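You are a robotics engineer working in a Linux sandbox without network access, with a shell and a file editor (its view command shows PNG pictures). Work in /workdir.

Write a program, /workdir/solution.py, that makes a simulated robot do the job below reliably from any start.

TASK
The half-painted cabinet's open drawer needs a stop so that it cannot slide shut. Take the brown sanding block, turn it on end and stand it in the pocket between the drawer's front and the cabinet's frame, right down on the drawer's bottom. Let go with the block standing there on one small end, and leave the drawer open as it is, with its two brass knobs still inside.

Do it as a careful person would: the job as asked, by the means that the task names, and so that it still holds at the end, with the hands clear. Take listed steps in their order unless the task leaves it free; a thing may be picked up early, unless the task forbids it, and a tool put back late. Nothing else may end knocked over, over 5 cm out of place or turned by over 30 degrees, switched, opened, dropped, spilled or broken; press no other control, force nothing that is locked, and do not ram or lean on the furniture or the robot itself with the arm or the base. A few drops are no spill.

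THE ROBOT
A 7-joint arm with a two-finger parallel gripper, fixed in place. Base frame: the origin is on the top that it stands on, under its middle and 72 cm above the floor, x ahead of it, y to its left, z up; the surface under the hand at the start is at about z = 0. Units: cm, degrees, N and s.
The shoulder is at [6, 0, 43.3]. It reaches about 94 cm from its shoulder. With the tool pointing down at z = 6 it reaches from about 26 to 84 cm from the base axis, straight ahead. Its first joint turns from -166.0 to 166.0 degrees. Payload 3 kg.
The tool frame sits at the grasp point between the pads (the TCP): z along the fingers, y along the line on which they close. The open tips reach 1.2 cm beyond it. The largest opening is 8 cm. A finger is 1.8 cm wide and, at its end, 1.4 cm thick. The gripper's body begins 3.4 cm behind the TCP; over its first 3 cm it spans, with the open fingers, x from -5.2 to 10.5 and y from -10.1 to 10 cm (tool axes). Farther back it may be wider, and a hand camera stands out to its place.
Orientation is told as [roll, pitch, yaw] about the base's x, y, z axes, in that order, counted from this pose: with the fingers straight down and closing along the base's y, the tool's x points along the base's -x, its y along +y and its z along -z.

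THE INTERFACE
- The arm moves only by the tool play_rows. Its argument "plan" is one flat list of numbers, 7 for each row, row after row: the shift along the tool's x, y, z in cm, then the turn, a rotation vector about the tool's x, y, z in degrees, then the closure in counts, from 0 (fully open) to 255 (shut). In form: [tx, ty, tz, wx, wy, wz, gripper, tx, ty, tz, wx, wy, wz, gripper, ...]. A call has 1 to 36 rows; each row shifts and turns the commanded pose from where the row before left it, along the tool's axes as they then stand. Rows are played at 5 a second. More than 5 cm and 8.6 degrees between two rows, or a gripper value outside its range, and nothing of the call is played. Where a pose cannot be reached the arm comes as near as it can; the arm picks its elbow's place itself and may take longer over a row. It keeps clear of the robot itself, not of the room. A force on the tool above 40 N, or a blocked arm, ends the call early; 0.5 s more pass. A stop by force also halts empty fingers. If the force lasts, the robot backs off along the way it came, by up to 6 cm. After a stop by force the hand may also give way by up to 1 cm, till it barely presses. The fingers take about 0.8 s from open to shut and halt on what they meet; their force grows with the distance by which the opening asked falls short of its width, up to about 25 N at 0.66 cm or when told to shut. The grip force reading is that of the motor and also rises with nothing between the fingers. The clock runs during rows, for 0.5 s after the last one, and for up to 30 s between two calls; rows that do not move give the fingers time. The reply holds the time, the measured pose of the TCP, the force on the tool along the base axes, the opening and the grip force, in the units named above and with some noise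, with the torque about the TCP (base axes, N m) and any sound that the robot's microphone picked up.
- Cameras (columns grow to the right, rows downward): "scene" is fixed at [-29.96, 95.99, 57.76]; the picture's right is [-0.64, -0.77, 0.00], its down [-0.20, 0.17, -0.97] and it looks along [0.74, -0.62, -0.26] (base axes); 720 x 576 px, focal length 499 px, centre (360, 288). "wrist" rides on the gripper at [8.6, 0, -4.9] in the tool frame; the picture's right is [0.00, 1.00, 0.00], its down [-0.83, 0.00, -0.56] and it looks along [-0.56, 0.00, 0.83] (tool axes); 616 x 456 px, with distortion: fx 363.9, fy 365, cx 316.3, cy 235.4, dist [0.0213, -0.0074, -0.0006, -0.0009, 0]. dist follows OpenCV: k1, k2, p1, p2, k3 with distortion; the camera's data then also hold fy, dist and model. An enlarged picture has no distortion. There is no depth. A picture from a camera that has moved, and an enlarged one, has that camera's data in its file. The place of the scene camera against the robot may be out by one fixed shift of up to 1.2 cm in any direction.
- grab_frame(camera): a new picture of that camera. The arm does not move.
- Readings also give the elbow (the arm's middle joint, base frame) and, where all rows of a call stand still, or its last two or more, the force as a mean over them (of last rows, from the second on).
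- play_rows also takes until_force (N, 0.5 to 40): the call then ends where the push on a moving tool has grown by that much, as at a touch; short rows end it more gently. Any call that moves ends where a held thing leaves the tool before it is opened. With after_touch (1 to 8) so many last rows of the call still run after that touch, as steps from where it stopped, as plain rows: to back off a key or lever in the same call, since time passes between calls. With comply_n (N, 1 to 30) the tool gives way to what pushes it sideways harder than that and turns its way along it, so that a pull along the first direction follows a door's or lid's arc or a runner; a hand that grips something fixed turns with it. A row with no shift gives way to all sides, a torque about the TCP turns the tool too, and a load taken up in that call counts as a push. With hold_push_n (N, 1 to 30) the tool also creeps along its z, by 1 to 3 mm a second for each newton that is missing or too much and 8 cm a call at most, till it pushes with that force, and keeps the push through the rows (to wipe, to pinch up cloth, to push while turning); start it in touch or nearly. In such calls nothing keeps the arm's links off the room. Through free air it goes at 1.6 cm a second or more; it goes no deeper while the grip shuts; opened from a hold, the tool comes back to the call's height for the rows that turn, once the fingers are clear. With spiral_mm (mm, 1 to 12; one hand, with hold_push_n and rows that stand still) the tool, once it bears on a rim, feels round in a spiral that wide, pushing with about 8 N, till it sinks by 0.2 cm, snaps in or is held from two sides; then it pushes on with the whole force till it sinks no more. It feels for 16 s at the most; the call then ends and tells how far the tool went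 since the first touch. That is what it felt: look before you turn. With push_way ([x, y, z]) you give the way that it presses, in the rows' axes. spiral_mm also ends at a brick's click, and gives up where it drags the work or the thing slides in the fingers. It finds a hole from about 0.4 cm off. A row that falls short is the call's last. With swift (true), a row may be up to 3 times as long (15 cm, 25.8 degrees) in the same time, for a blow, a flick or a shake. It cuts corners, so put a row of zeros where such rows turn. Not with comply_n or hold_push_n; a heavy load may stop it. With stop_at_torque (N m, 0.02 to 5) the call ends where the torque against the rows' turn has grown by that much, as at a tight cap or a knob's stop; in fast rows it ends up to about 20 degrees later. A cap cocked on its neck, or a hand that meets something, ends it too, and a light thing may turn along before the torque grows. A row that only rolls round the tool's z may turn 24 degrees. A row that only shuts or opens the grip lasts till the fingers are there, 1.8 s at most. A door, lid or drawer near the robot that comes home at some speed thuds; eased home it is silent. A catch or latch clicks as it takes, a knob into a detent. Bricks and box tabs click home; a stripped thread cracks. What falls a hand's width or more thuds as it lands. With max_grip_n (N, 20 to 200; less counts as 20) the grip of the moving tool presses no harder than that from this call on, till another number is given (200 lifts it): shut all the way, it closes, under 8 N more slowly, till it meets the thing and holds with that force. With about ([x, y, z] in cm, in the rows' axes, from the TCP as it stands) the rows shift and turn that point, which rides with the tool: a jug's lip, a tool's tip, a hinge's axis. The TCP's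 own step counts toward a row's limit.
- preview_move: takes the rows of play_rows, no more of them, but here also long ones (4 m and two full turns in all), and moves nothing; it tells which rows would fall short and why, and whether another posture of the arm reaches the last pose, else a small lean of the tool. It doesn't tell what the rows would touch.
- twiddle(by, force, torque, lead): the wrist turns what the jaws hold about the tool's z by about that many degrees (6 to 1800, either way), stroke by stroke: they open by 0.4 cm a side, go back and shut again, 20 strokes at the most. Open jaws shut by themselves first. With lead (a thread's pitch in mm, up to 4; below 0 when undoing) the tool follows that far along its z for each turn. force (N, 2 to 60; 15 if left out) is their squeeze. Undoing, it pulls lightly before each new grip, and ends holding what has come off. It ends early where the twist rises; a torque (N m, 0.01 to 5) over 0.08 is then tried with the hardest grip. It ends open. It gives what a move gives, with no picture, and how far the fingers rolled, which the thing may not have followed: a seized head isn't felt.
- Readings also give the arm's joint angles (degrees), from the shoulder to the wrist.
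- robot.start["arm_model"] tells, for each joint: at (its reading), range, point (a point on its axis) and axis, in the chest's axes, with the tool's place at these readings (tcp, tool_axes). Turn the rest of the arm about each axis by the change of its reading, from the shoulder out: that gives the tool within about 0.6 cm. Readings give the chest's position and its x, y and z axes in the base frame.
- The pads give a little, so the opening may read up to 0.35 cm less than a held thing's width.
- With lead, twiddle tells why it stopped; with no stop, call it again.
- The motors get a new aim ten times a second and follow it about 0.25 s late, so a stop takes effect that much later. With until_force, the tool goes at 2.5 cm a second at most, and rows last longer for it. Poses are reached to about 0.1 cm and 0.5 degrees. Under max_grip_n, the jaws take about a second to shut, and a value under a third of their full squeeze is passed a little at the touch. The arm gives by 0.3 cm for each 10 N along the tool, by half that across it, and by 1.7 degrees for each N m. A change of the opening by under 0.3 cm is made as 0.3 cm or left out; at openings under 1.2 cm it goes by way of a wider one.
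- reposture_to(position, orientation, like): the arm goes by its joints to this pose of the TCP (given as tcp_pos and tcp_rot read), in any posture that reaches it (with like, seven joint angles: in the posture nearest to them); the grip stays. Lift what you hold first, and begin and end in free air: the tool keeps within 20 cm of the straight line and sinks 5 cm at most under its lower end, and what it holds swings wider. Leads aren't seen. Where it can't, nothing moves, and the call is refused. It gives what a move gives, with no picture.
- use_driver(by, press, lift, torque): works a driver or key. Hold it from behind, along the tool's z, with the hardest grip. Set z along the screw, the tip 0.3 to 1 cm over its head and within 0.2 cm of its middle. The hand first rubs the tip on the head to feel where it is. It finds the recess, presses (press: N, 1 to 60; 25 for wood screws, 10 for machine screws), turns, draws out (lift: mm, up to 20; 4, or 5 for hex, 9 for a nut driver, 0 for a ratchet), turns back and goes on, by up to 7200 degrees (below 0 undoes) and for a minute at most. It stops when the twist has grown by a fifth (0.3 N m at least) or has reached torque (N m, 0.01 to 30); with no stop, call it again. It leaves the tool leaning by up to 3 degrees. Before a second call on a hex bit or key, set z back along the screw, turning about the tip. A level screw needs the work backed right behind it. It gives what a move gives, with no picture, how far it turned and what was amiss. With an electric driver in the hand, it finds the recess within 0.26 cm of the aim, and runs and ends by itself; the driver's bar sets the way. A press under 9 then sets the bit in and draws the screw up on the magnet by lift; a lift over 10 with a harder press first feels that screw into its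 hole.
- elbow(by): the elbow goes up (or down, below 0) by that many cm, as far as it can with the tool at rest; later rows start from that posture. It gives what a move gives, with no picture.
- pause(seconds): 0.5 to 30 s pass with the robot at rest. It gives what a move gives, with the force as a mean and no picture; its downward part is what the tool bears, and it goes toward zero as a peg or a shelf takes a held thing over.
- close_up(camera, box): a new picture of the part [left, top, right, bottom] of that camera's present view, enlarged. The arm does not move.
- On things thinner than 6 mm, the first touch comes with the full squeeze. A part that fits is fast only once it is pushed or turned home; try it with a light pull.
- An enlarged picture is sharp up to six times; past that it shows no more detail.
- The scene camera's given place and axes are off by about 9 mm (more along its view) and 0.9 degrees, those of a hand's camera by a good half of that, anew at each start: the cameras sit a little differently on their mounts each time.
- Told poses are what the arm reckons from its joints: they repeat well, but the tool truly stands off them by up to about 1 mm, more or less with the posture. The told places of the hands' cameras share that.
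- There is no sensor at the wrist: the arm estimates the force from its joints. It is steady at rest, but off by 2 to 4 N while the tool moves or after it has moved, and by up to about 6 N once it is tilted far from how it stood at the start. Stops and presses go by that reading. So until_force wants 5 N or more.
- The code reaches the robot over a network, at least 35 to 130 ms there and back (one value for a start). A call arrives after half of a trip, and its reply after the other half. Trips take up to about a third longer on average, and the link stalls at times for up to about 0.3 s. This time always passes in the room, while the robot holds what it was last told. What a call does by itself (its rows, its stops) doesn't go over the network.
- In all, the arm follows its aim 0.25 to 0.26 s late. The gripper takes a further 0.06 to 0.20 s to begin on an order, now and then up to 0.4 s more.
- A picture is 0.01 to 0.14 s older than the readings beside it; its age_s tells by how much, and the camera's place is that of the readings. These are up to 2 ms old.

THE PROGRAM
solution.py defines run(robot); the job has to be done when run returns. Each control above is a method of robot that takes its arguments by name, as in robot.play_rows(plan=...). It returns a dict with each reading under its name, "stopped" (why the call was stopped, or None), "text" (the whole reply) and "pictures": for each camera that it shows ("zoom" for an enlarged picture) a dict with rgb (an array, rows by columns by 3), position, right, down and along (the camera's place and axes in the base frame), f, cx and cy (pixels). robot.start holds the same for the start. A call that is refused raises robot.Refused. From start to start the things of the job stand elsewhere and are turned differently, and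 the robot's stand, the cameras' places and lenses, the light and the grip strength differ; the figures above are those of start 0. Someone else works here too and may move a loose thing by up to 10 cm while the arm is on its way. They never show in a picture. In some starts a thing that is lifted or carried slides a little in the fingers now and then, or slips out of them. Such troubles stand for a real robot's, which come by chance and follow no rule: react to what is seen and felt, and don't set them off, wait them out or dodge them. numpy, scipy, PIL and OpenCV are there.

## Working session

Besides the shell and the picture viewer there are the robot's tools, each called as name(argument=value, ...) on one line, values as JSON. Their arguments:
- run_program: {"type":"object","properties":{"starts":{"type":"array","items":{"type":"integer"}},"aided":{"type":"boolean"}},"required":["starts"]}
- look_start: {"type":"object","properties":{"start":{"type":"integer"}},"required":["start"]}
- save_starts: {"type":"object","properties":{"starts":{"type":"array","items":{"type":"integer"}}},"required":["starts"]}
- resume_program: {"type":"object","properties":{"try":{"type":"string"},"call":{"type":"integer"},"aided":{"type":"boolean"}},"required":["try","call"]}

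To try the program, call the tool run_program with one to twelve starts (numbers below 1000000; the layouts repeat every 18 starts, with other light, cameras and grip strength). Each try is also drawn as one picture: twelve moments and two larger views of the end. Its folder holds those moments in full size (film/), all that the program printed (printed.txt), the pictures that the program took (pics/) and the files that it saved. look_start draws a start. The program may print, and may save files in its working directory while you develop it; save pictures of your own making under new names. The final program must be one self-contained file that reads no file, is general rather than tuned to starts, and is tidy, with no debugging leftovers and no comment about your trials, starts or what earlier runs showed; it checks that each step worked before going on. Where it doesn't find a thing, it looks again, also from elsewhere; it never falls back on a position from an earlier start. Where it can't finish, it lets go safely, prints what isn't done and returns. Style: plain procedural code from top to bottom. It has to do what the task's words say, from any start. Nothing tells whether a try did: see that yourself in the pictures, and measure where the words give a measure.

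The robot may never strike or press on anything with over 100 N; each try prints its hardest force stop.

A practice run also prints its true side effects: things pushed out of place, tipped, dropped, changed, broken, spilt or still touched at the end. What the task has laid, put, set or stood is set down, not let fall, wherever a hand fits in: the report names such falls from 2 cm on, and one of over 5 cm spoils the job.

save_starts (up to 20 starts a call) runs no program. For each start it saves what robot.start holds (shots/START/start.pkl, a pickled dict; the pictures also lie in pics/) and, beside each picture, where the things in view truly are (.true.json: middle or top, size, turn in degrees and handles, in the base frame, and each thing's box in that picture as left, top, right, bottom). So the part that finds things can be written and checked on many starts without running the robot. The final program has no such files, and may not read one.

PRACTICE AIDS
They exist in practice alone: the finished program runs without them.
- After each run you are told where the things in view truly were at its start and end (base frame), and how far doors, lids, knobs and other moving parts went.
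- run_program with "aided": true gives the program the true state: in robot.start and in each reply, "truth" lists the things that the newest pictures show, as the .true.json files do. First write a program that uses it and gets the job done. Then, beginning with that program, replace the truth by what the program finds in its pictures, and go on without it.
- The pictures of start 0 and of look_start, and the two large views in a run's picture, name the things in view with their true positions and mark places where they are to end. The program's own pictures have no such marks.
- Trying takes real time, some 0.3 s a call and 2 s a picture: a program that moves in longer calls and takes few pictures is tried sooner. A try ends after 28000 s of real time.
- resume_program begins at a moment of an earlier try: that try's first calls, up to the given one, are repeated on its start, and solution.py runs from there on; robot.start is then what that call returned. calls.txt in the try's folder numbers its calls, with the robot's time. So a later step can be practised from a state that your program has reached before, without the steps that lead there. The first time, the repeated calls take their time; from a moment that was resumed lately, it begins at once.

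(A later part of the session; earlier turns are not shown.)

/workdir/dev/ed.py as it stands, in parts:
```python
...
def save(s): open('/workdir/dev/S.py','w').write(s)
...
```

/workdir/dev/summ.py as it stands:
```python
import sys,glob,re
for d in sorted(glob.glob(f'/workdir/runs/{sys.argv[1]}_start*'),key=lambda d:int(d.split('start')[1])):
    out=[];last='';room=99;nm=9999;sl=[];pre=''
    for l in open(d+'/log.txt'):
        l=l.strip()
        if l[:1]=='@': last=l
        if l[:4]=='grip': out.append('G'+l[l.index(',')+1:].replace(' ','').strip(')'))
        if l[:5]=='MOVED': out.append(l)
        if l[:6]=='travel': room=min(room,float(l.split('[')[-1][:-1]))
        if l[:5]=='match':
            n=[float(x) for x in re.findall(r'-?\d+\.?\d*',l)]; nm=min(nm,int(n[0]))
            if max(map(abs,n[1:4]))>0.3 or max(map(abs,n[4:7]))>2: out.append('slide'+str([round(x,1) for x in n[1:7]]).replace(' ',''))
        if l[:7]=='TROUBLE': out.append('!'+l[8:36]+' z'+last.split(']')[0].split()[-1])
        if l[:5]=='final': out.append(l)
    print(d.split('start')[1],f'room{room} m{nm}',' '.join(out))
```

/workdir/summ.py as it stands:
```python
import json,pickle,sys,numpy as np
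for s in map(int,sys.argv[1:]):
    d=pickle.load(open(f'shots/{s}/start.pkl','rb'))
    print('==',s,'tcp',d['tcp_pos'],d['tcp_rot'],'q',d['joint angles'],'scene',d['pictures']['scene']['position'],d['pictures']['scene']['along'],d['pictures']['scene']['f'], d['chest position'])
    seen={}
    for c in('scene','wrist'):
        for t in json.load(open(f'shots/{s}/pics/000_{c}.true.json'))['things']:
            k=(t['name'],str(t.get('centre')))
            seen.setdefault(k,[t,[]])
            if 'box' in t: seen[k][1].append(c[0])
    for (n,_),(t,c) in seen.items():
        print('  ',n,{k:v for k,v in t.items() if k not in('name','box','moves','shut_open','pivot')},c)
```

View /workdir/runs/021_start25/film.png

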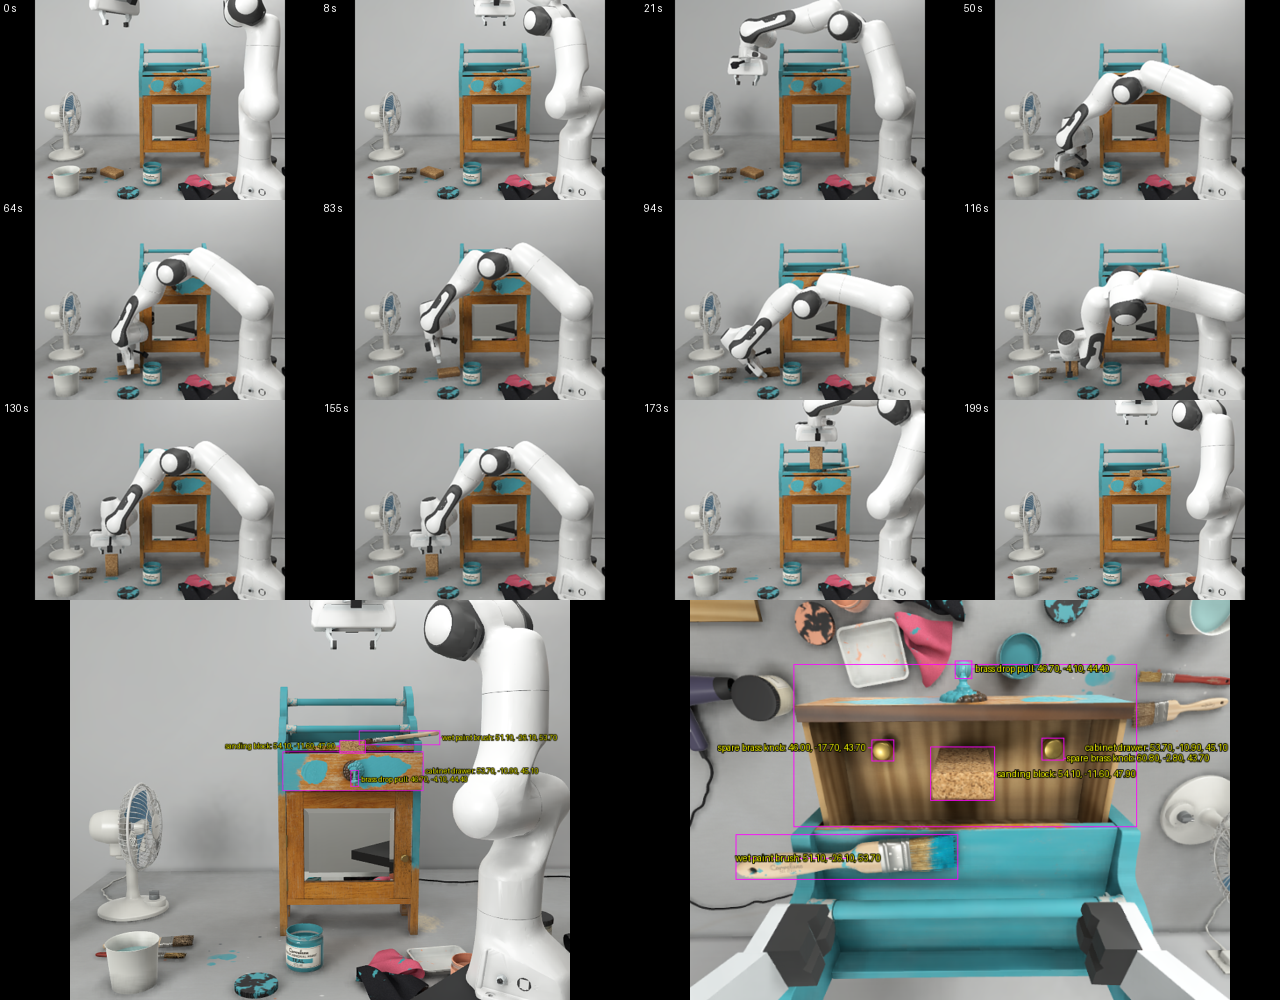

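run_program(starts=[27,28,29,30,31,32,33,34,35])

```text
start 27: the program ran to its end; ended at 145 s after 91 calls; force stops 0; side effects: none; picture: runs/022_start27/film.png
truly, at the start (base frame, cm): sanding block middle [40.8, -34.5, 1.5], turned -39.0 degrees
truly, at the end (base frame, cm): sanding block middle [46.4, -57.8, 47.9], turned 0.0 degrees; spare brass knob middle [45.0, -49.0, 43.7], turned -90.0 degrees; cabinet drawer middle [45.6, -59.8, 45.1], slid to 13.0 (shut 0.0, open 13.0); wet paint brush middle [54.6, -72.3, 53.7], turned 91.0 degrees; brass drop pull middle [36.0, -59.9, 44.4], turned to 0.0 degrees (shut 0.0, open 150.0); spare brass knob middle [45.0, -70.0, 43.7], turned -90.0 degrees
truly, parts that move: cabinet drawer slides from 0 (shut) to 130 (open) mm: 130 at the start, 130 to 130 on the way, 130 at the end; brass drop pull turns from 0 (shut) to 150 (open) degrees: 0 at the start, 0 to 0 on the way, 0 at the end; desk fan vanes turns from 0 (shut) to 180 (open) degrees: 0 at the start, 0 to 0 on the way, 0 at the end; desk fan speed dial turns from 0 (shut) to 120 (open) degrees: 0 at the start, 0 to 0 on the way, 0 at the end; water mister trigger turns from 0 (shut) to 20 (open) degrees: -0 at the start, -0 to -0 on the way, -0 at the end; mirror door turns from 0 (shut) to 120 (open) degrees: 0 at the start, 0 to 0 on the way, 0 at the end
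Done: the block stands in the pocket, and the drawer is open with both knobs in it.

start 28: the program ran to its end; ended at 133 s after 89 calls; force stops 0; side effects: none; picture: runs/022_start28/film.png
truly, at the start (base frame, cm): sanding block middle [35.7, 55.2, 1.5], turned -156.0 degrees; drawer top [46.5, 25.2, 42.4], turned -90.0 degrees; wet paint brush middle [54.6, 12.7, 53.7], turned 91.0 degrees; spare brass knob middle [45.0, 15.0, 43.7], turned -90.0 degrees; cabinet drawer middle [45.7, 25.2, 45.1], slid to 13.0 (shut 0.0, open 13.0); brass drop pull middle [36.0, 25.1, 44.4], turned to 0.0 degrees (shut 0.0, open 150.0); spare brass knob middle [45.0, 36.0, 43.7], turned -90.0 degrees
truly, at the end (base frame, cm): sanding block middle [46.7, 25.1, 47.9], turned 0.0 degrees; drawer top [46.5, 25.2, 42.4], turned -90.0 degrees; wet paint brush middle [54.6, 12.7, 53.7], turned 91.0 degrees; cabinet drawer middle [45.7, 25.2, 45.1], slid to 13.0 (shut 0.0, open 13.0); brass drop pull middle [36.0, 25.1, 44.4], turned to 0.0 degrees (shut 0.0, open 150.0); spare brass knob middle [45.0, 15.0, 43.7], turned -90.0 degrees; spare brass knob middle [45.0, 36.0, 43.7], turned -90.0 degrees
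truly, parts that move: cabinet drawer slides from 0 (shut) to 130 (open) mm: 130 at the start, 130 to 130 on the way, 130 at the end; brass drop pull turns from 0 (shut) to 150 (open) degrees: 0 at the start, 0 to 0 on the way, 0 at the end; mirror door turns from 0 (shut) to 120 (open) degrees: 0 at the start, 0 to 0 on the way, 0 at the end; water mister trigger turns from 0 (shut) to 20 (open) degrees: -0 at the start, -0 to -0 on the way, -0 at the end
Done: the block stands in the pocket, and the drawer is open with both knobs in it.

start 29: the program ran to its end; ended at 166 s after 115 calls; force stops 0; side effects: none; picture: runs/022_start29/film.png
truly, at the start (base frame, cm): sanding block middle [36.4, 62.3, 1.5], turned -94.0 degrees; drawer top [46.5, 30.2, 42.4], turned -90.0 degrees; cabinet drawer middle [45.7, 30.2, 45.1], slid to 13.0 (shut 0.0, open 13.0); spare brass knob middle [45.0, 41.0, 43.7], turned -90.0 degrees; brass drop pull middle [36.0, 30.1, 44.4], turned to 0.0 degrees (shut 0.0, open 150.0); wet paint brush middle [54.6, 17.7, 53.7], turned 91.0 degrees; spare brass knob middle [45.0, 20.0, 43.7], turned -90.0 degrees; mirrored cabinet middle [61.5, 30.2, 34.1], turned -90.0 degrees; mirror door middle [52.9, 30.2, 25.1], turned to 0.0 degrees (shut 0.0, open 120.0)
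truly, at the end (base frame, cm): sanding block middle [46.8, 30.3, 47.9], turned 0.0 degrees; drawer top [46.5, 30.2, 42.4], turned -90.0 degrees; wet paint brush middle [54.6, 17.7, 53.7], turned 91.0 degrees; cabinet drawer middle [45.7, 30.2, 45.1], slid to 13.0 (shut 0.0, open 13.0); brass drop pull middle [36.0, 30.1, 44.4], turned to -0.0 degrees (shut 0.0, open 150.0); spare brass knob middle [45.0, 20.0, 43.7], turned -90.0 degrees; spare brass knob middle [45.0, 41.0, 43.7], turned -90.0 degrees
truly, parts that move: cabinet drawer slides from 0 (shut) to 130 (open) mm: 130 at the start, 130 to 130 on the way, 130 at the end; brass drop pull turns from 0 (shut) to 150 (open) degrees: 0 at the start, 0 to 0 on the way, -0 at the end; mirror door turns from 0 (shut) to 120 (open) degrees: 0 at the start, 0 to 0 on the way, 0 at the end; water mister trigger turns from 0 (shut) to 20 (open) degrees: -0 at the start, -0 to -0 on the way, -0 at the end
Done: the block stands in the pocket, and the drawer is open with both knobs in it.

start 30: the program ran to its end; ended at 170 s after 117 calls; force stops 0; side effects: none; picture: runs/022_start30/film.png
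truly, at the start (base frame, cm): sanding block middle [73.5, 15.0, 1.5], turned -103.0 degrees; drawer top [54.3, -11.5, 42.4], turned -135.0 degrees; wet paint brush middle [51.1, -26.1, 53.7], turned 46.0 degrees; spare brass knob middle [46.0, -17.7, 43.7], turned -135.0 degrees; brass drop pull middle [46.7, -4.1, 44.4], turned to 0.0 degrees (shut 0.0, open 150.0); cabinet drawer middle [53.7, -10.9, 45.1], slid to 13.0 (shut 0.0, open 13.0)
truly, at the end (base frame, cm): sanding block middle [54.3, -11.6, 47.9], turned -45.0 degrees; drawer top [54.3, -11.5, 42.4], turned -135.0 degrees; wet paint brush middle [51.1, -26.1, 53.7], turned 46.0 degrees; cabinet drawer middle [53.7, -10.9, 45.1], slid to 13.0 (shut 0.0, open 13.0); brass drop pull middle [46.7, -4.1, 44.4], turned to 0.0 degrees (shut 0.0, open 150.0); spare brass knob middle [46.0, -17.7, 43.7], turned -135.0 degrees; spare brass knob middle [60.8, -2.8, 43.7], turned -135.0 degrees
truly, parts that move: brass drop pull turns from 0 (shut) to 150 (open) degrees: 0 at the start, 0 to 0 on the way, 0 at the end; cabinet drawer slides from 0 (shut) to 130 (open) mm: 130 at the start, 130 to 130 on the way, 130 at the end; mirror door turns from 0 (shut) to 120 (open) degrees: 0 at the start, 0 to 0 on the way, 0 at the end; desk fan speed dial turns from 0 (shut) to 120 (open) degrees: 0 at the start, 0 to 0 on the way, 0 at the end; desk fan vanes turns from 0 (shut) to 180 (open) degrees: 0 at the start, 0 to 0 on the way, 0 at the end
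Done: the block stands in the pocket, and the drawer is open with both knobs in it.

start 31: the program ran to its end; ended at 584 s after 345 calls; force stops 0; side effects: none; picture: runs/022_start31/film.png
truly, at the start (base frame, cm): sanding block middle [42.5, -9.4, 1.5], turned 64.0 degrees; drawer top [46.5, -39.8, 42.4], turned -90.0 degrees; spare brass knob middle [45.0, -29.0, 43.7], turned -90.0 degrees; cabinet drawer middle [45.7, -39.8, 45.1], slid to 13.0 (shut 0.0, open 13.0); brass drop pull middle [36.0, -39.9, 44.4], turned to 0.0 degrees (shut 0.0, open 150.0); wet paint brush middle [54.6, -52.3, 53.7], turned 91.0 degrees; spare brass knob middle [45.0, -50.0, 43.7], turned -90.0 degrees; mirrored cabinet middle [61.5, -39.8, 34.1], turned -90.0 degrees; mirror door middle [52.9, -39.8, 25.1], turned to 0.0 degrees (shut 0.0, open 120.0)
truly, at the end (base frame, cm): sanding block middle [41.7, -11.0, 5.5], turned -161.0 degrees; teal paint jar middle [34.0, -28.0, 4.4], turned -110.0 degrees; teal paint jar lid middle [22.5, -17.5, 0.7], turned -90.0 degrees; wide paint brush middle [46.1, 13.2, 0.8], turned -82.0 degrees; narrow paint brush middle [39.2, 13.2, 0.5], turned -94.0 degrees; brush water tub middle [25.0, 10.0, 5.0], turned -90.0 degrees; mirror door middle [52.9, -39.8, 25.1], turned to 0.0 degrees (shut 0.0, open 120.0); mirrored cabinet middle [61.5, -39.8, 34.1], turned -90.0 degrees; cabinet drawer middle [45.7, -39.8, 45.1], slid to 13.0 (shut 0.0, open 13.0); brass drop pull middle [36.0, -39.9, 44.4], turned to 0.0 degrees (shut 0.0, open 150.0); black rag middle [22.0, -45.7, 1.4], its own corners [[24.5, -45.1, 0.1], [25.1, -39.6, 0.1], [14.3, -42.4, 0.2], [22.4, -55.5, 0.1]], 42% lying open; pink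 rag middle [30.6, -49.8, 1.4], its own corners [[30.2, -52.3, 0.1], [24.8, -53.5, 0.1], [26.6, -42.4, 0.2], [40.4, -49.3, 0.1]], 42% lying open; desk fan speed dial middle [74.0, 19.5, 4.7], turned to 0.0 degrees (shut 0.0, open 120.0)
truly, parts that move: cabinet drawer slides from 0 (shut) to 130 (open) mm: 130 at the start, 130 to 130 on the way, 130 at the end; brass drop pull turns from 0 (shut) to 150 (open) degrees: 0 at the start, 0 to 0 on the way, 0 at the end; mirror door turns from 0 (shut) to 120 (open) degrees: 0 at the start, 0 to 0 on the way, 0 at the end; desk fan vanes turns from 0 (shut) to 180 (open) degrees: 0 at the start, 0 to 0 on the way, 0 at the end; desk fan speed dial turns from 0 (shut) to 120 (open) degrees: 0 at the start, 0 to 0 on the way, 0 at the end
Setback: the block has shifted in the fingers, which leaves the hand no room.
Setback: the block does not show clearly in the fingers.
Setback: the block has shifted in the fingers, which leaves the hand no room.
Setback: the block does not sit in the fingers as it should.
Setback: the block does not show clearly in the fingers.
Setback: the block does not show clearly in the fingers.
Setback: the block does not show clearly in the fingers.
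Setback: the block does not show clearly in the fingers.
Setback: the block has shifted in the fingers, which leaves the hand no room.
Setback: the block has shifted in the fingers, which leaves the hand no room.
Setback: the block does not show clearly in the fingers.
Setback: the block does not show clearly in the fingers.
Not done: the block has not been stood in the drawer's pocket; the block does not show clearly in the fingers.

start 32: the program ran to its end; ended at 170 s after 114 calls; force stops 0; side effects: none; picture: runs/022_start32/film.png
truly, at the start (base frame, cm): sanding block middle [42.4, 59.8, 1.5], turned 44.0 degrees; drawer top [46.5, 30.2, 42.4], turned -90.0 degrees; brass drop pull middle [36.0, 30.1, 44.4], turned to 0.0 degrees (shut 0.0, open 150.0); cabinet drawer middle [45.7, 30.2, 45.1], slid to 13.0 (shut 0.0, open 13.0); spare brass knob middle [45.0, 41.0, 43.7], turned -90.0 degrees; wet paint brush middle [54.6, 17.7, 53.7], turned 91.0 degrees; spare brass knob middle [45.0, 20.0, 43.7], turned -90.0 degrees
truly, at the end (base frame, cm): sanding block middle [46.7, 30.1, 47.9], turned -180.0 degrees; drawer top [46.5, 30.2, 42.4], turned -90.0 degrees; wet paint brush middle [54.6, 17.7, 53.7], turned 91.0 degrees; cabinet drawer middle [45.7, 30.2, 45.1], slid to 13.0 (shut 0.0, open 13.0); brass drop pull middle [36.0, 30.1, 44.4], turned to -0.0 degrees (shut 0.0, open 150.0); spare brass knob middle [45.0, 20.0, 43.7], turned -90.0 degrees; spare brass knob middle [45.0, 41.0, 43.7], turned -90.0 degrees
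truly, parts that move: brass drop pull turns from 0 (shut) to 150 (open) degrees: 0 at the start, 0 to 0 on the way, -0 at the end; cabinet drawer slides from 0 (shut) to 130 (open) mm: 130 at the start, 130 to 130 on the way, 130 at the end; mirror door turns from 0 (shut) to 120 (open) degrees: 0 at the start, 0 to 0 on the way, 0 at the end; desk fan speed dial turns from 0 (shut) to 120 (open) degrees: 0 at the start, 0 to 0 on the way, 0 at the end
Setback: the block is not where it was.
Done: the block stands in the pocket, and the drawer is open with both knobs in it.

start 33: the program ran to its end; ended at 179 s after 114 calls; force stops 0; side effects: none; picture: runs/022_start33/film.png
truly, at the start (base frame, cm): sanding block middle [39.0, 61.3, 1.5], turned -89.0 degrees; drawer top [46.5, 30.2, 42.4], turned -90.0 degrees; wet paint brush middle [54.6, 17.7, 53.7], turned 91.0 degrees; spare brass knob middle [45.0, 20.0, 43.7], turned -90.0 degrees; cabinet drawer middle [45.7, 30.2, 45.1], slid to 13.0 (shut 0.0, open 13.0); brass drop pull middle [36.0, 30.1, 44.4], turned to 0.0 degrees (shut 0.0, open 150.0); spare brass knob middle [45.0, 41.0, 43.7], turned -90.0 degrees; mirrored cabinet middle [61.5, 30.2, 34.1], turned -90.0 degrees; mirror door middle [52.9, 30.2, 25.1], turned to 0.0 degrees (shut 0.0, open 120.0)
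truly, at the end (base frame, cm): sanding block middle [46.7, 30.2, 47.9], turned -180.0 degrees; drawer top [46.5, 30.2, 42.4], turned -90.0 degrees; wet paint brush middle [54.6, 17.7, 53.7], turned 91.0 degrees; cabinet drawer middle [45.7, 30.2, 45.1], slid to 13.0 (shut 0.0, open 13.0); brass drop pull middle [36.0, 30.1, 44.4], turned to -0.0 degrees (shut 0.0, open 150.0); spare brass knob middle [45.0, 20.0, 43.7], turned -90.0 degrees; spare brass knob middle [45.0, 41.0, 43.7], turned -90.0 degrees
truly, parts that move: cabinet drawer slides from 0 (shut) to 130 (open) mm: 130 at the start, 130 to 130 on the way, 130 at the end; brass drop pull turns from 0 (shut) to 150 (open) degrees: 0 at the start, 0 to 0 on the way, -0 at the end; mirror door turns from 0 (shut) to 120 (open) degrees: 0 at the start, 0 to 0 on the way, 0 at the end; desk fan speed dial turns from 0 (shut) to 120 (open) degrees: 0 at the start, 0 to 0 on the way, 0 at the end; desk fan vanes turns from 0 (shut) to 180 (open) degrees: 0 at the start, 0 to 0 on the way, 0 at the end
Done: the block stands in the pocket, and the drawer is open with both knobs in it.

start 34: the program ran to its end; ended at 135 s after 89 calls; force stops 0; side effects: none; picture: runs/022_start34/film.png
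truly, at the start (base frame, cm): sanding block middle [56.2, -43.2, 1.5], turned -122.0 degrees; drawer top [30.2, -46.5, 42.4], turned 180.0 degrees; wet paint brush middle [17.7, -54.6, 53.7], turned 1.0 degrees; spare brass knob middle [20.0, -45.0, 43.7], turned 180.0 degrees; cabinet drawer middle [30.2, -45.7, 45.1], slid to 13.0 (shut 0.0, open 13.0); brass drop pull middle [30.1, -36.0, 44.4], turned to 0.0 degrees (shut 0.0, open 150.0); spare brass knob middle [41.0, -45.0, 43.7], turned 180.0 degrees; mirrored cabinet middle [30.2, -61.5, 34.1], turned 180.0 degrees
truly, at the end (base frame, cm): sanding block middle [30.2, -46.7, 47.9], turned -90.0 degrees; drawer top [30.2, -46.5, 42.4], turned 180.0 degrees; wet paint brush middle [17.7, -54.6, 53.7], turned 1.0 degrees; cabinet drawer middle [30.2, -45.7, 45.1], slid to 13.0 (shut 0.0, open 13.0); brass drop pull middle [30.1, -36.0, 44.4], turned to -0.0 degrees (shut 0.0, open 150.0); spare brass knob middle [20.0, -45.0, 43.7], turned 180.0 degrees; spare brass knob middle [41.0, -45.0, 43.7], turned 180.0 degrees
truly, parts that move: cabinet drawer slides from 0 (shut) to 130 (open) mm: 130 at the start, 130 to 130 on the way, 130 at the end; brass drop pull turns from 0 (shut) to 150 (open) degrees: 0 at the start, 0 to 0 on the way, -0 at the end; mirror door turns from 0 (shut) to 120 (open) degrees: 0 at the start, 0 to 0 on the way, 0 at the end; desk fan speed dial turns from 0 (shut) to 120 (open) degrees: 0 at the start, 0 to 0 on the way, 0 at the end; desk fan vanes turns from 0 (shut) to 180 (open) degrees: 0 at the start, 0 to 0 on the way, 0 at the end
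Done: the block stands in the pocket, and the drawer is open with both knobs in it.

start 35: the program ran to its end; ended at 206 s after 125 calls; force stops 0; side effects: none; picture: runs/022_start35/film.png
truly, at the start (base frame, cm): sanding block middle [37.0, 57.1, 1.5], turned -152.0 degrees; brass drop pull middle [36.0, 25.1, 44.4], turned to 0.0 degrees (shut 0.0, open 150.0); spare brass knob middle [45.0, 36.0, 43.7], turned -90.0 degrees; cabinet drawer middle [45.7, 25.2, 45.1], slid to 13.0 (shut 0.0, open 13.0); spare brass knob middle [45.0, 15.0, 43.7], turned -90.0 degrees; wet paint brush middle [54.6, 12.7, 53.7], turned 91.0 degrees
truly, at the end (base frame, cm): sanding block middle [46.8, 25.3, 47.9], turned 0.0 degrees; drawer top [46.5, 25.2, 42.4], turned -90.0 degrees; wet paint brush middle [54.6, 12.7, 53.7], turned 91.0 degrees; cabinet drawer middle [45.7, 25.2, 45.1], slid to 13.0 (shut 0.0, open 13.0); brass drop pull middle [36.0, 25.1, 44.4], turned to -0.0 degrees (shut 0.0, open 150.0); spare brass knob middle [45.0, 15.0, 43.7], turned -90.0 degrees; spare brass knob middle [45.0, 36.0, 43.7], turned -90.0 degrees
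truly, parts that move: brass drop pull turns from 0 (shut) to 150 (open) degrees: 0 at the start, 0 to 0 on the way, -0 at the end; cabinet drawer slides from 0 (shut) to 130 (open) mm: 130 at the start, 130 to 130 on the way, 130 at the end; mirror door turns from 0 (shut) to 120 (open) degrees: 0 at the start, 0 to 0 on the way, 0 at the end; desk fan speed dial turns from 0 (shut) to 120 (open) degrees: 0 at the start, 0 to 0 on the way, 0 at the end
Setback: the block is not where it was.
Done: the block stands in the pocket, and the drawer is open with both knobs in it.
```

```bash
cd /workdir/dev; python summ.py 022
```

```text
27 room3.3 m71 G18,0,2.4 G12,0,2.7 final [-5.44  2.01 48.06] 0.0
28 room1.9 m57 G35,180,2.7 G12,0,2.7 final [-5.46  0.01 48.09] 0.1
29 room3.1 m29 G0,180,2.0 slide[0.0,-0.0,0.6,0.1,-0.0,0.1] G40,180,2.7 G12,0,2.7 final [-5.41 -0.01 48.1 ] 0.1
30 room3.1 m180 G0,180,5.0 slide[0.0,0.0,0.4,-0.3,0.3,-0.0] G40,180,2.7 G12,0,2.7 final [-5.51 -0.04 48.04] 0.2
31 room1.2 m12 G35,180,2.7 G12,0,2.7 !the block has shifted in the z50.67 !the block does not show clea z51.74 !the block has shifted in the z50.68 G12,0,2.7 !the block does not sit in th z8.33 G12,0,2.7 slide[-0.1,-0.0,1.3,1.6,-21.6,-0.2] slide[-0.2,-0.1,1.3,-0.5,-24.1,0.0] !the block does not show clea z50.69 !the block does not show clea z50.7 G12,0,2.7 !the block does not show clea z62.12 !the block does not show clea z50.65 !the block has shifted in the z50.64 G12,0,2.7 !the block has shifted in the z50.71 !the block does not show clea z50.7 slide[0.3,0.1,0.2,-2.3,-0.2,0.6] !the block does not show clea z50.76
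32 room3.1 m39 G0,180,5.0 !the block is not where it wa z6.48 G18,0,2.4 slide[-0.2,0.0,0.3,-0.2,-2.0,0.6] G12,0,2.7 final [-5.45 -0.04 48.1 ] 0.1
33 room3.1 m174 G0,180,5.0 slide[0.1,0.1,0.4,0.4,-0.7,-0.0] G45,180,2.7 G12,0,2.7 final [-5.34 -0.03 48.12] 0.1
34 room3.3 m126 G40,180,2.7 G12,0,2.7 final [-5.58 -0.07 48.07] 0.1
35 room2.3 m39 G40,180,2.7 !the block is not where it wa z6.37 G18,0,2.4 G12,0,2.7 final [-5.46 -0.05 48.12] 0.1
```

```bash
cd /workdir/runs/022_start31; grep -n -E "TROUBLE|grip|outline|final|match|marks|hold|knobs" log.txt | cut -c1-170 | head -90; ls pics | wc -l; ls pics | head -70 | grep png | tr '\n' ' '
```

```text
7:knobs [[-7.0, -10.3], [-7.4, 10.8]]
49:knobs [[-6.9, -10.1], [-7.2, 10.7]]
56:grip (1.5, 35, 180, 2.7)
75:match 458 [ 0.01  0.1  -0.1  -0.01 -0.02 -0.25] 0.3
76:marks {(2, 1): 847}
80:match 634 [-0.05  0.    0.    0.03  0.04  0.01] 0.18
81:hold [ 2.07 -0.    1.89] block [42.64 -9.4   8.92] tilt 0.0
90:match 550 [-0.08 -0.02 -0.13 -0.06 -0.11 -0.03] 0.19
91:hold [1.92 0.02 1.95] block [42.73 -9.51 13.08] tilt 0.1
95:match 539 [ 0.01  0.04  0.01  0.04  0.1  -0.02] 0.22
96:hold [ 1.94 -0.02  1.95] block [42.54 -9.38  7.09] tilt 0.1
100:match 535 [-0.01 -0.   -0.02  0.13 -0.03  0.05] 0.22
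101:hold [ 1.92 -0.02  1.96] block [42.61 -9.42  5.67] tilt 0.2
106:match 75 [-0.29 -0.01  0.03 -0.32  0.01  0.18] 0.19
117:grip (0, 12, 0, 2.7)
140:outline 1.0 [ 0.12 -0.21 -0.08] [0.61 0.64 0.64 0.69 0.71 0.94 0.96 0.96 0.98 0.98 0.99 1.  ] 0.013274567
141:marks {(2, -1): 718}
145:outline 0.83 [-0.04 -0.14  0.5 ] [-0.04  0.    0.39  0.5   0.56  0.63  0.71  0.73  0.74  0.79  0.81  0.83] 0.012657992
146:hold [0.58 0.   2.73] block [42.49 -9.34 12.97] tilt 0.0
157:outline 0.85 [-0.08 -0.19  0.85] [0.   0.54 0.67 0.8  0.8  0.81 0.81 0.82 0.83 0.83 0.84 0.85] 0.0075693023
158:hold [0.58 0.   2.73] block [ 46.55 -39.93  59.39] tilt 0.2
159:knobs [[-6.8, 10.6], [-6.7, -10.2]]
163:outline 0.97 [-0.12 -0.22  1.3 ] [0.   0.39 0.39 0.42 0.5  0.55 0.56 0.59 0.85 0.9  0.95 0.97] 0.0076370225
164:hold [0.58 0.   2.73] block [ 46.55 -39.91  53.49] tilt 0.3
168:outline 0.8 [-0.2  -0.94  0.29] [-0.02  0.38  0.41  0.42  0.43  0.43  0.44  0.44  0.52  0.55  0.75  0.8 ] 0.00881307
169:hold [0.58 0.   2.73] block [ 46.66 -39.91  49.01] tilt 0.2
173:outline 0.76 [-0.8  -3.55  0.43] [-0.02  0.    0.15  0.25  0.27  0.36  0.41  0.43  0.46  0.49  0.5   0.76] 0.010140573
174:hold [-0.2  -0.   -0.83] block [ 46.68 -39.9   51.52] tilt 0.3
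175:TROUBLE the block has shifted in the fingers, which leaves the hand no room
180:outline 0.74 [ 0.71  3.47 -0.33] [0.06 0.36 0.43 0.43 0.44 0.44 0.44 0.45 0.45 0.49 0.64 0.74] 0.0075171622
181:hold [ 0.51 -0.    2.64] block [ 46.71 -39.88  51.02] tilt 0.1
188:outline 0.89 [-0.07 -0.07  1.15] [-0.01  0.    0.46  0.54  0.77  0.77  0.78  0.78  0.78  0.79  0.81  0.89] 0.0077416305
189:hold [ 0.51 -0.    2.64] block [ 46.57 -39.86  59.43] tilt 0.2
190:knobs [[-6.8, 10.5], [-6.7, -10.2]]
194:outline 0.92 [ 0.02 -0.15  0.6 ] [-0.01  0.3   0.37  0.38  0.42  0.43  0.54  0.6   0.61  0.78  0.91  0.92] 0.007653643
195:hold [ 0.51 -0.    2.64] block [ 46.6  -39.88  53.41] tilt 0.1
199:outline 0.6 [ 0.66 -1.32 -7.57] [-0.02  0.23  0.34  0.39  0.4   0.42  0.42  0.42  0.5   0.56  0.59  0.6 ] 0.008889491
200:TROUBLE the block does not show clearly in the fingers
207:outline 0.94 [-0.07 -0.23  1.85] [-0.04 -0.04 -0.02  0.35  0.42  0.48  0.78  0.85  0.86  0.86  0.9   0.94] 0.007640472
208:hold [ 0.51 -0.    2.64] block [ 46.52 -39.9   55.09] tilt 0.1
217:outline 0.85 [-0.02 -0.15  1.04] [-0.01  0.    0.52  0.62  0.77  0.77  0.78  0.78  0.79  0.81  0.81  0.85] 0.0071796547
218:hold [ 0.51 -0.    2.64] block [ 46.54 -39.92  59.42] tilt 0.1
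219:knobs [[-6.8, 10.5], [-6.6, -10.3]]
223:outline 0.97 [-0.04 -0.18  1.27] [0.39 0.42 0.48 0.51 0.57 0.59 0.65 0.83 0.84 0.86 0.92 0.97] 0.007901728
224:hold [ 0.51 -0.    2.64] block [ 46.7  -39.9   53.43] tilt 0.1
228:outline 0.83 [-0.15 -1.03 -0.  ] [-0.02 -0.01  0.35  0.42  0.43  0.44  0.44  0.46  0.56  0.63  0.68  0.83] 0.008583294
229:hold [ 0.51 -0.    2.64] block [ 46.65 -39.91  49.12] tilt 0.2
233:outline 0.89 [-0.75 -3.73 -0.2 ] [-0.02  0.    0.05  0.15  0.15  0.15  0.18  0.45  0.46  0.49  0.5   0.89] 0.00970757
234:hold [-0.25  0.   -1.09] block [ 46.53 -39.87  51.8 ] tilt 0.4
235:TROUBLE the block has shifted in the fingers, which leaves the hand no room
265:grip (0, 12, 0, 2.7)
288:outline 0.68 [-0.06  0.23  0.68] [0.31 0.62 0.63 0.63 0.64 0.64 0.65 0.65 0.65 0.66 0.67 0.68] 0.011221148
289:TROUBLE the block does not sit in the fingers as it should
310:grip (0, 12, 0, 2.7)
333:outline 1.0 [ 0.1  -0.06  0.52] [0.   0.03 0.26 0.73 0.96 0.96 0.98 0.98 0.99 0.99 0.99 1.  ] 0.010895509
334:marks {(2, -1): 787}
338:match 13 [ -0.15  -0.01   1.31   1.65 -21.58  -0.21] 0.7
339:outline 1.0 [ 0.1  -0.31 -0.15] [-0.04  0.    0.01  0.67  0.68  0.96  0.98  0.98  0.99  0.99  1.    1.  ] 0.010672539
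340:hold [ 0.58 -0.    2.74] block [42.7  -9.26 12.97] tilt 0.0
353:match 13 [ -0.22  -0.07   1.32  -0.45 -24.1    0.04] 0.35
354:match 12 [-0.02 -0.01 -0.02  0.46 -0.52 -0.03] 0.49
355:hold [ 0.51 -0.07  2.82] block [ 46.66 -39.93  59.36] tilt 0.3
356:knobs [[-6.6, -10.2], [-6.8, 10.5]]
360:outline 1.0 [ 0.22 -0.28 -1.18] [0.   0.46 0.46 0.49 0.52 0.55 0.57 0.6  0.7  0.85 0.98 1.  ] 0.008346894
361:hold [ 0.51 -0.07  2.82] block [ 46.64 -39.85  53.34] tilt 0.3
365:outline 0.8 [ 0.08 -1.   -0.9 ] [0.62 0.65 0.69 0.71 0.75 0.75 0.75 0.77 0.77 0.79 0.79 0.8 ] 0.008788488
366:hold [ 0.51 -0.07  2.82] block [ 46.58 -39.88  49.08] tilt 0.0
370:outline 0.68 [-0.46 -3.58 -0.73] [-0.01 -0.01  0.18  0.29  0.29  0.31  0.32  0.33  0.34  0.42  0.65  0.68] 0.010020091
371:TROUBLE the block does not show clearly in the fingers
380:outline 0.86 [ 0.19 -0.36 -0.79] [0.   0.42 0.55 0.56 0.77 0.77 0.78 0.81 0.82 0.83 0.84 0.86] 0.007675811
381:hold [ 0.51 -0.07  2.82] block [ 46.56 -39.96  56.84] tilt 0.0
386:match 13 [-0.04 -0.02  0.04 -0.18  0.    0.02] 0.45
387:hold [ 0.46 -0.09  2.8 ] block [ 46.6  -39.93  59.41] tilt 0.1
388:knobs [[-6.5, 10.6], [-6.7, -10.2]]
392:match 15 [ 0.    0.01 -0.13  0.83 -0.28 -0.96] 0.58
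393:hold [ 0.59 -0.08  2.77] block [ 46.48 -39.9   53.47] tilt 1.0
397:outline 0.94 [-0.17 -1.32  0.5 ] [0.17 0.7  0.74 0.76 0.77 0.79 0.79 0.86 0.86 0.86 0.93 0.94] 0.009063868
398:hold [ 0.44 -0.08  1.45] block [ 46.48 -39.8   50.39] tilt 0.5
402:outline 0.46 [-0.1  -0.81 -0.22] [0.22 0.29 0.32 0.4  0.4  0.42 0.42 0.43 0.44 0.44 0.46 0.46] 0.009306935
403:TROUBLE the block does not show clearly in the fingers
432:grip (0, 12, 0, 2.7)
457:outline 0.99 [ 0.13 -0.08  0.24] [0.34 0.45 0.45 0.67 0.68 0.92 0.92 0.93 0.94 0.94 0.98 0.99] 0.014781222
458:marks {(2, -1): 685}
462:outline 0.97 [-0.06 -0.21  0.76] [-0.04  0.05  0.33  0.36  0.4   0.45  0.51  0.59  0.92  0.93  0.95  0.97] 0.014188067
463:hold [0.54 0.   2.71] block [ 42.78 -10.62  13.  ] tilt 0.0
474:outline 0.69 [-0. -0. -0.] [-0.01  0.    0.03  0.09  0.56  0.61  0.63  0.66  0.67  0.68  0.69  0.69] 0.007498351
475:TROUBLE the block does not show clearly in the fingers
478:outline 0.77 [-0.07 -0.15  0.91] [-0.02 -0.01  0.    0.06  0.57  0.64  0.69  0.71  0.73  0.74  0.75  0.77] 0.0075418493
479:hold [0.54 0.   2.71] block [ 46.6  -39.89  59.36] tilt 0.1
484:outline 0.75 [-0.  0. -0.] [-0.04 -0.02  0.    0.37  0.41  0.49  0.69  0.7   0.72  0.74  0.74  0.75] 0.007379076
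180
000_scene.png 000_wrist.png 001_scene.png 004_wrist.png 005_scene.png 006_zoom.png 007_zoom.png 013_wrist.png 018_wrist.png 022_wrist.png 025_wrist.png 030_wrist.png 034_wrist.png 039_wrist.png 042_wrist.png 049_wrist.png 052_wrist.png 056_wrist.png 061_wrist.png 068_wrist.png 072_wrist.png 077_wrist.png 080_wrist.png 088_wrist.png 091_wrist.png 095_wrist.png 099_wrist.png 103_wrist.png 108_wrist.png 112_wrist.png 115_wrist.png 121_wrist.png 127_wrist.png 130_wrist.png 134_wrist.png 
```

```bash
cd /workdir/runs/022_start31/pics; python -c "
from PIL import Image
n=['061','068','072','077','080','088','091','095','099']
W=Image.new('RGB',(616*3,456*3))
for i,k in enumerate(n): W.paste(Image.open(k+'_wrist.png'),(616*(i%3),456*(i//3)))
W.resize((1540,1140)).save('/tmp/a.png')"
```

```text
(no output)
```

View /tmp/a.png

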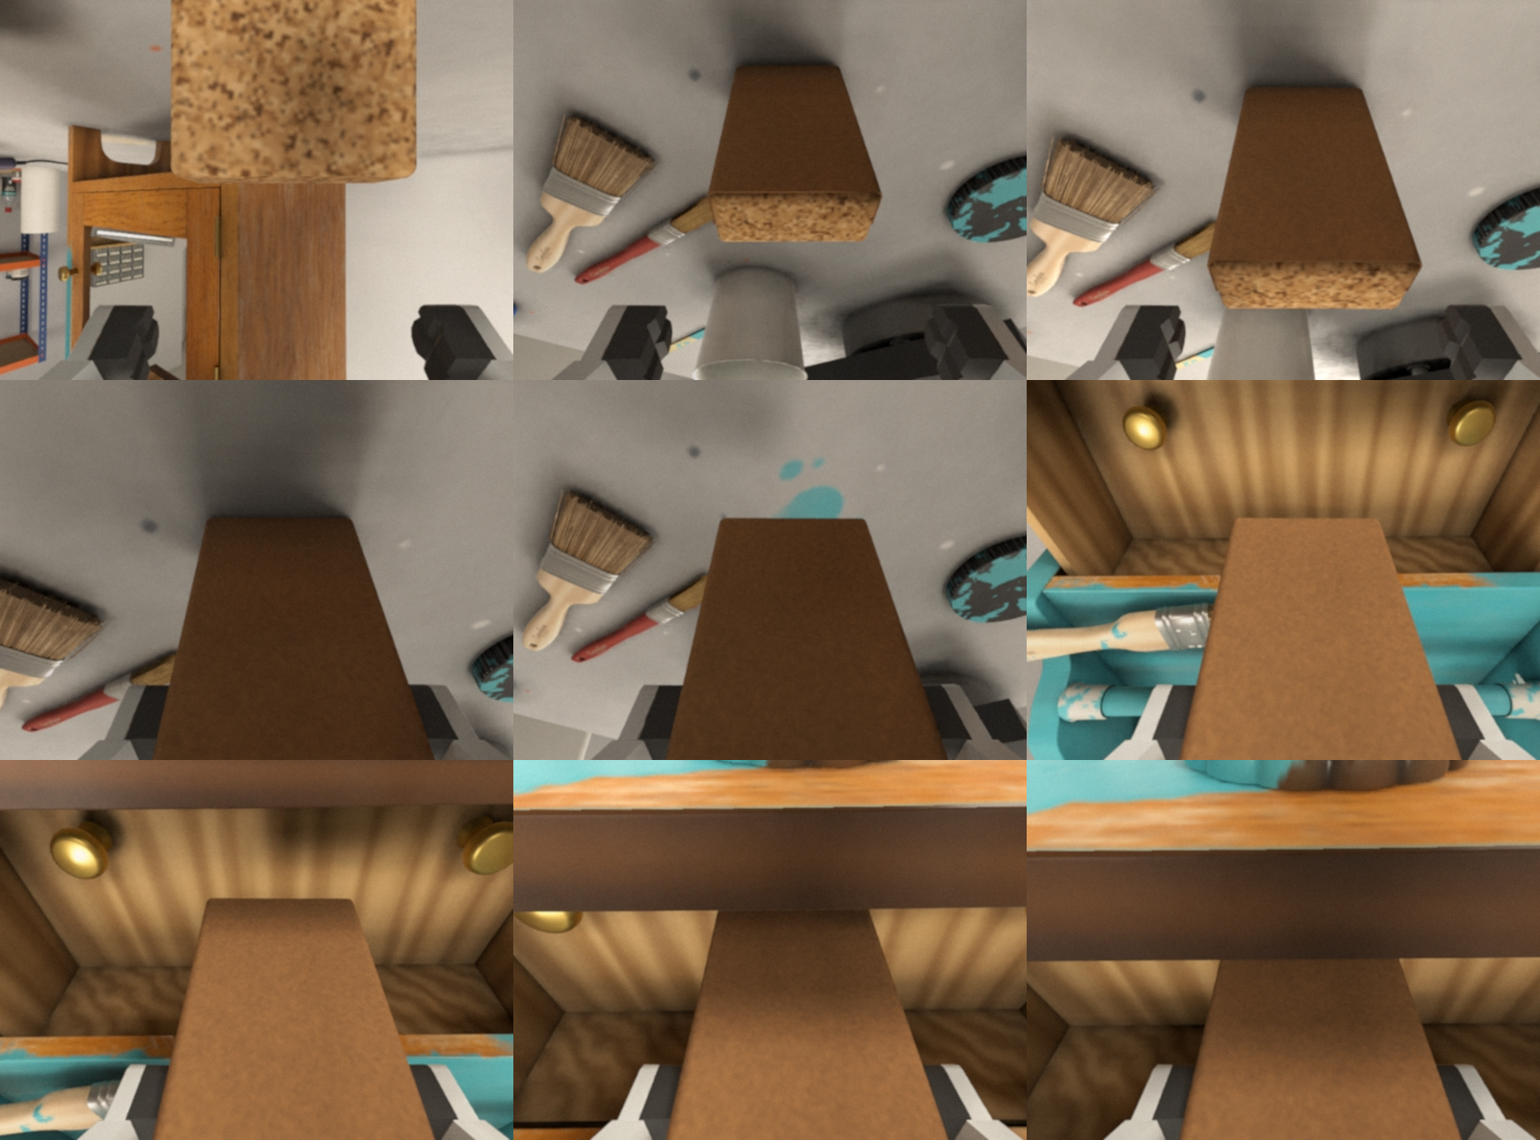

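```bash
cd /workdir/dev; cat ol.py; cat ../runs/022_start31/pics/099_wrist.json | head -40 | tr '\n' ' '; grep -n -E "^adjust|^cabinet" ../runs/022_start31/log.txt | head -12; grep -n "follow_block\|match_block\|face_marks\|\"marks\"" S.py
```

```text
from rv import *
import time,sys
for run in sys.argv[1:]:
    w,L=looks(run); w['mount_fixed']=True
    lines=open(f'../runs/{run}/log.txt').read().split('\n')
    adj=[[float(x) for x in re.findall(r'-?\d+\.?\d*',l)] for l in lines if l[:6]=='adjust'][-1]; w['mount']=np.array(adj[-7:-1])
    for i,(g,op,t) in enumerate(L):
        if op>7 or op<2: continue
        v=S.corrected(w,g(opening=op))
        if L[i-1][1]>7.5:
            a=S.corrected(w,L[i-1][0](opening=8)); w['block']=None; w['spots']=[]; S.sight_block(w,a)
            held=None if w['block'] is None else np.linalg.inv(v['tool'])@w['block']; print('grip')
            if held is not None: held[1,3]=0
        if held is None: continue
        S.LOG.clear(); t0=time.time(); b=S.outline_in_fingers(v,v['tool']@held)
        print(run,i,S.LOG[0][:40],None if b is None else (b[:3,3]-t[:3]).round(1),t[2],round(time.time()-t0,1))
        if b is not None: held=np.linalg.inv(v['tool'])@b
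{"position": [37.24, -39.83, 53.74], "right": [0.0099, 1.0, -0.0013], "down": [0.6899, -0.0059, 0.7239], "along": [0.7239, -0.0081, -0.6899], "f": 363.9, "cx": 316.3, "cy": 235.4, "fy": 365.0, "dist": [0.0213, -0.0074, -0.0006, -0.0009, 0], "model": "radial", "age_s": 0.032}6:cabinet [ 52.04 -38.98  -0.49  13.01] 0.95
19:adjust 1 [ 2.   42.02 -8.86 64.53] [ 0.   -0.15  0.82  0.02  0.06  0.01] 0.05
35:adjust 1 [ 2.   42.61 -9.44 64.55] [-0.62 -0.32  0.77  0.06 -0.14 -0.02] 0.05
40:adjust 1 [ 2.   42.61 -9.45 64.44] [-0.67 -0.36  0.72  0.02 -0.14  0.13] 0.07
47:adjust 1 [ 2.   42.61 -9.45 64.42] [-0.69 -0.38  0.74  0.01 -0.11  0.15] 0.06
48:cabinet [ 52.02 -39.93  -0.44  12.78] 0.93
62:adjust 1 [ 2.   42.63 -9.43 64.41] [-0.74  0.09  0.78  0.53 -0.05  0.12] 0.02
70:adjust 1 [ 2.   42.63 -9.42 64.39] [-0.75  0.11  0.8   0.55 -0.03  0.12] 0.01
125:adjust 1 [   0.     42.6    -9.3  -129.63] [-0.75  0.11  0.8   0.55 -0.03  0.12] 0.05
135:adjust 1 [   0.     42.6    -9.29 -129.49] [-0.75  0.11  0.8   0.55 -0.03  0.12] 0.06
260:adjust 1 [   0.     42.71   -9.38 -109.71] [-0.75  0.11  0.8   0.55 -0.03  0.12] 0.05
273:adjust 1 [   0.     42.7    -9.37 -109.58] [-0.75  0.11  0.8   0.55 -0.03  0.12] 0.05
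512:def face_marks(view, block, margin):
540:def match_block(view, marks, guess):
543:    for face, (seen, descriptors) in face_marks(view, guess, 2.5).items():
589:def follow_block(view, marks, guess, pivot):
594:        block = match_block(view, marks, swung)
596:            block = match_block(view, marks, block)
1203:    world["block"] = follow_block(view, world["marks"], world["block"], world["block"][:3, 3] - UP * BLOCK[0] / 2)
1272:    marks = face_marks(corrected(world, view), tool @ held, -0.3)
1274:    block = follow_block(view, marks, tool @ held, tool[:3, 3])
1279:    world.update(held=held, marks=face_marks(view, world["tool"] @ held, -0.3), block=None, width=world["opening"])
1296:    block = follow_block(view, world["marks"], world["tool"] @ world["held"], world["tool"][:3, 3])
1340:    seen = match_block(view, world["marks"], block)
```

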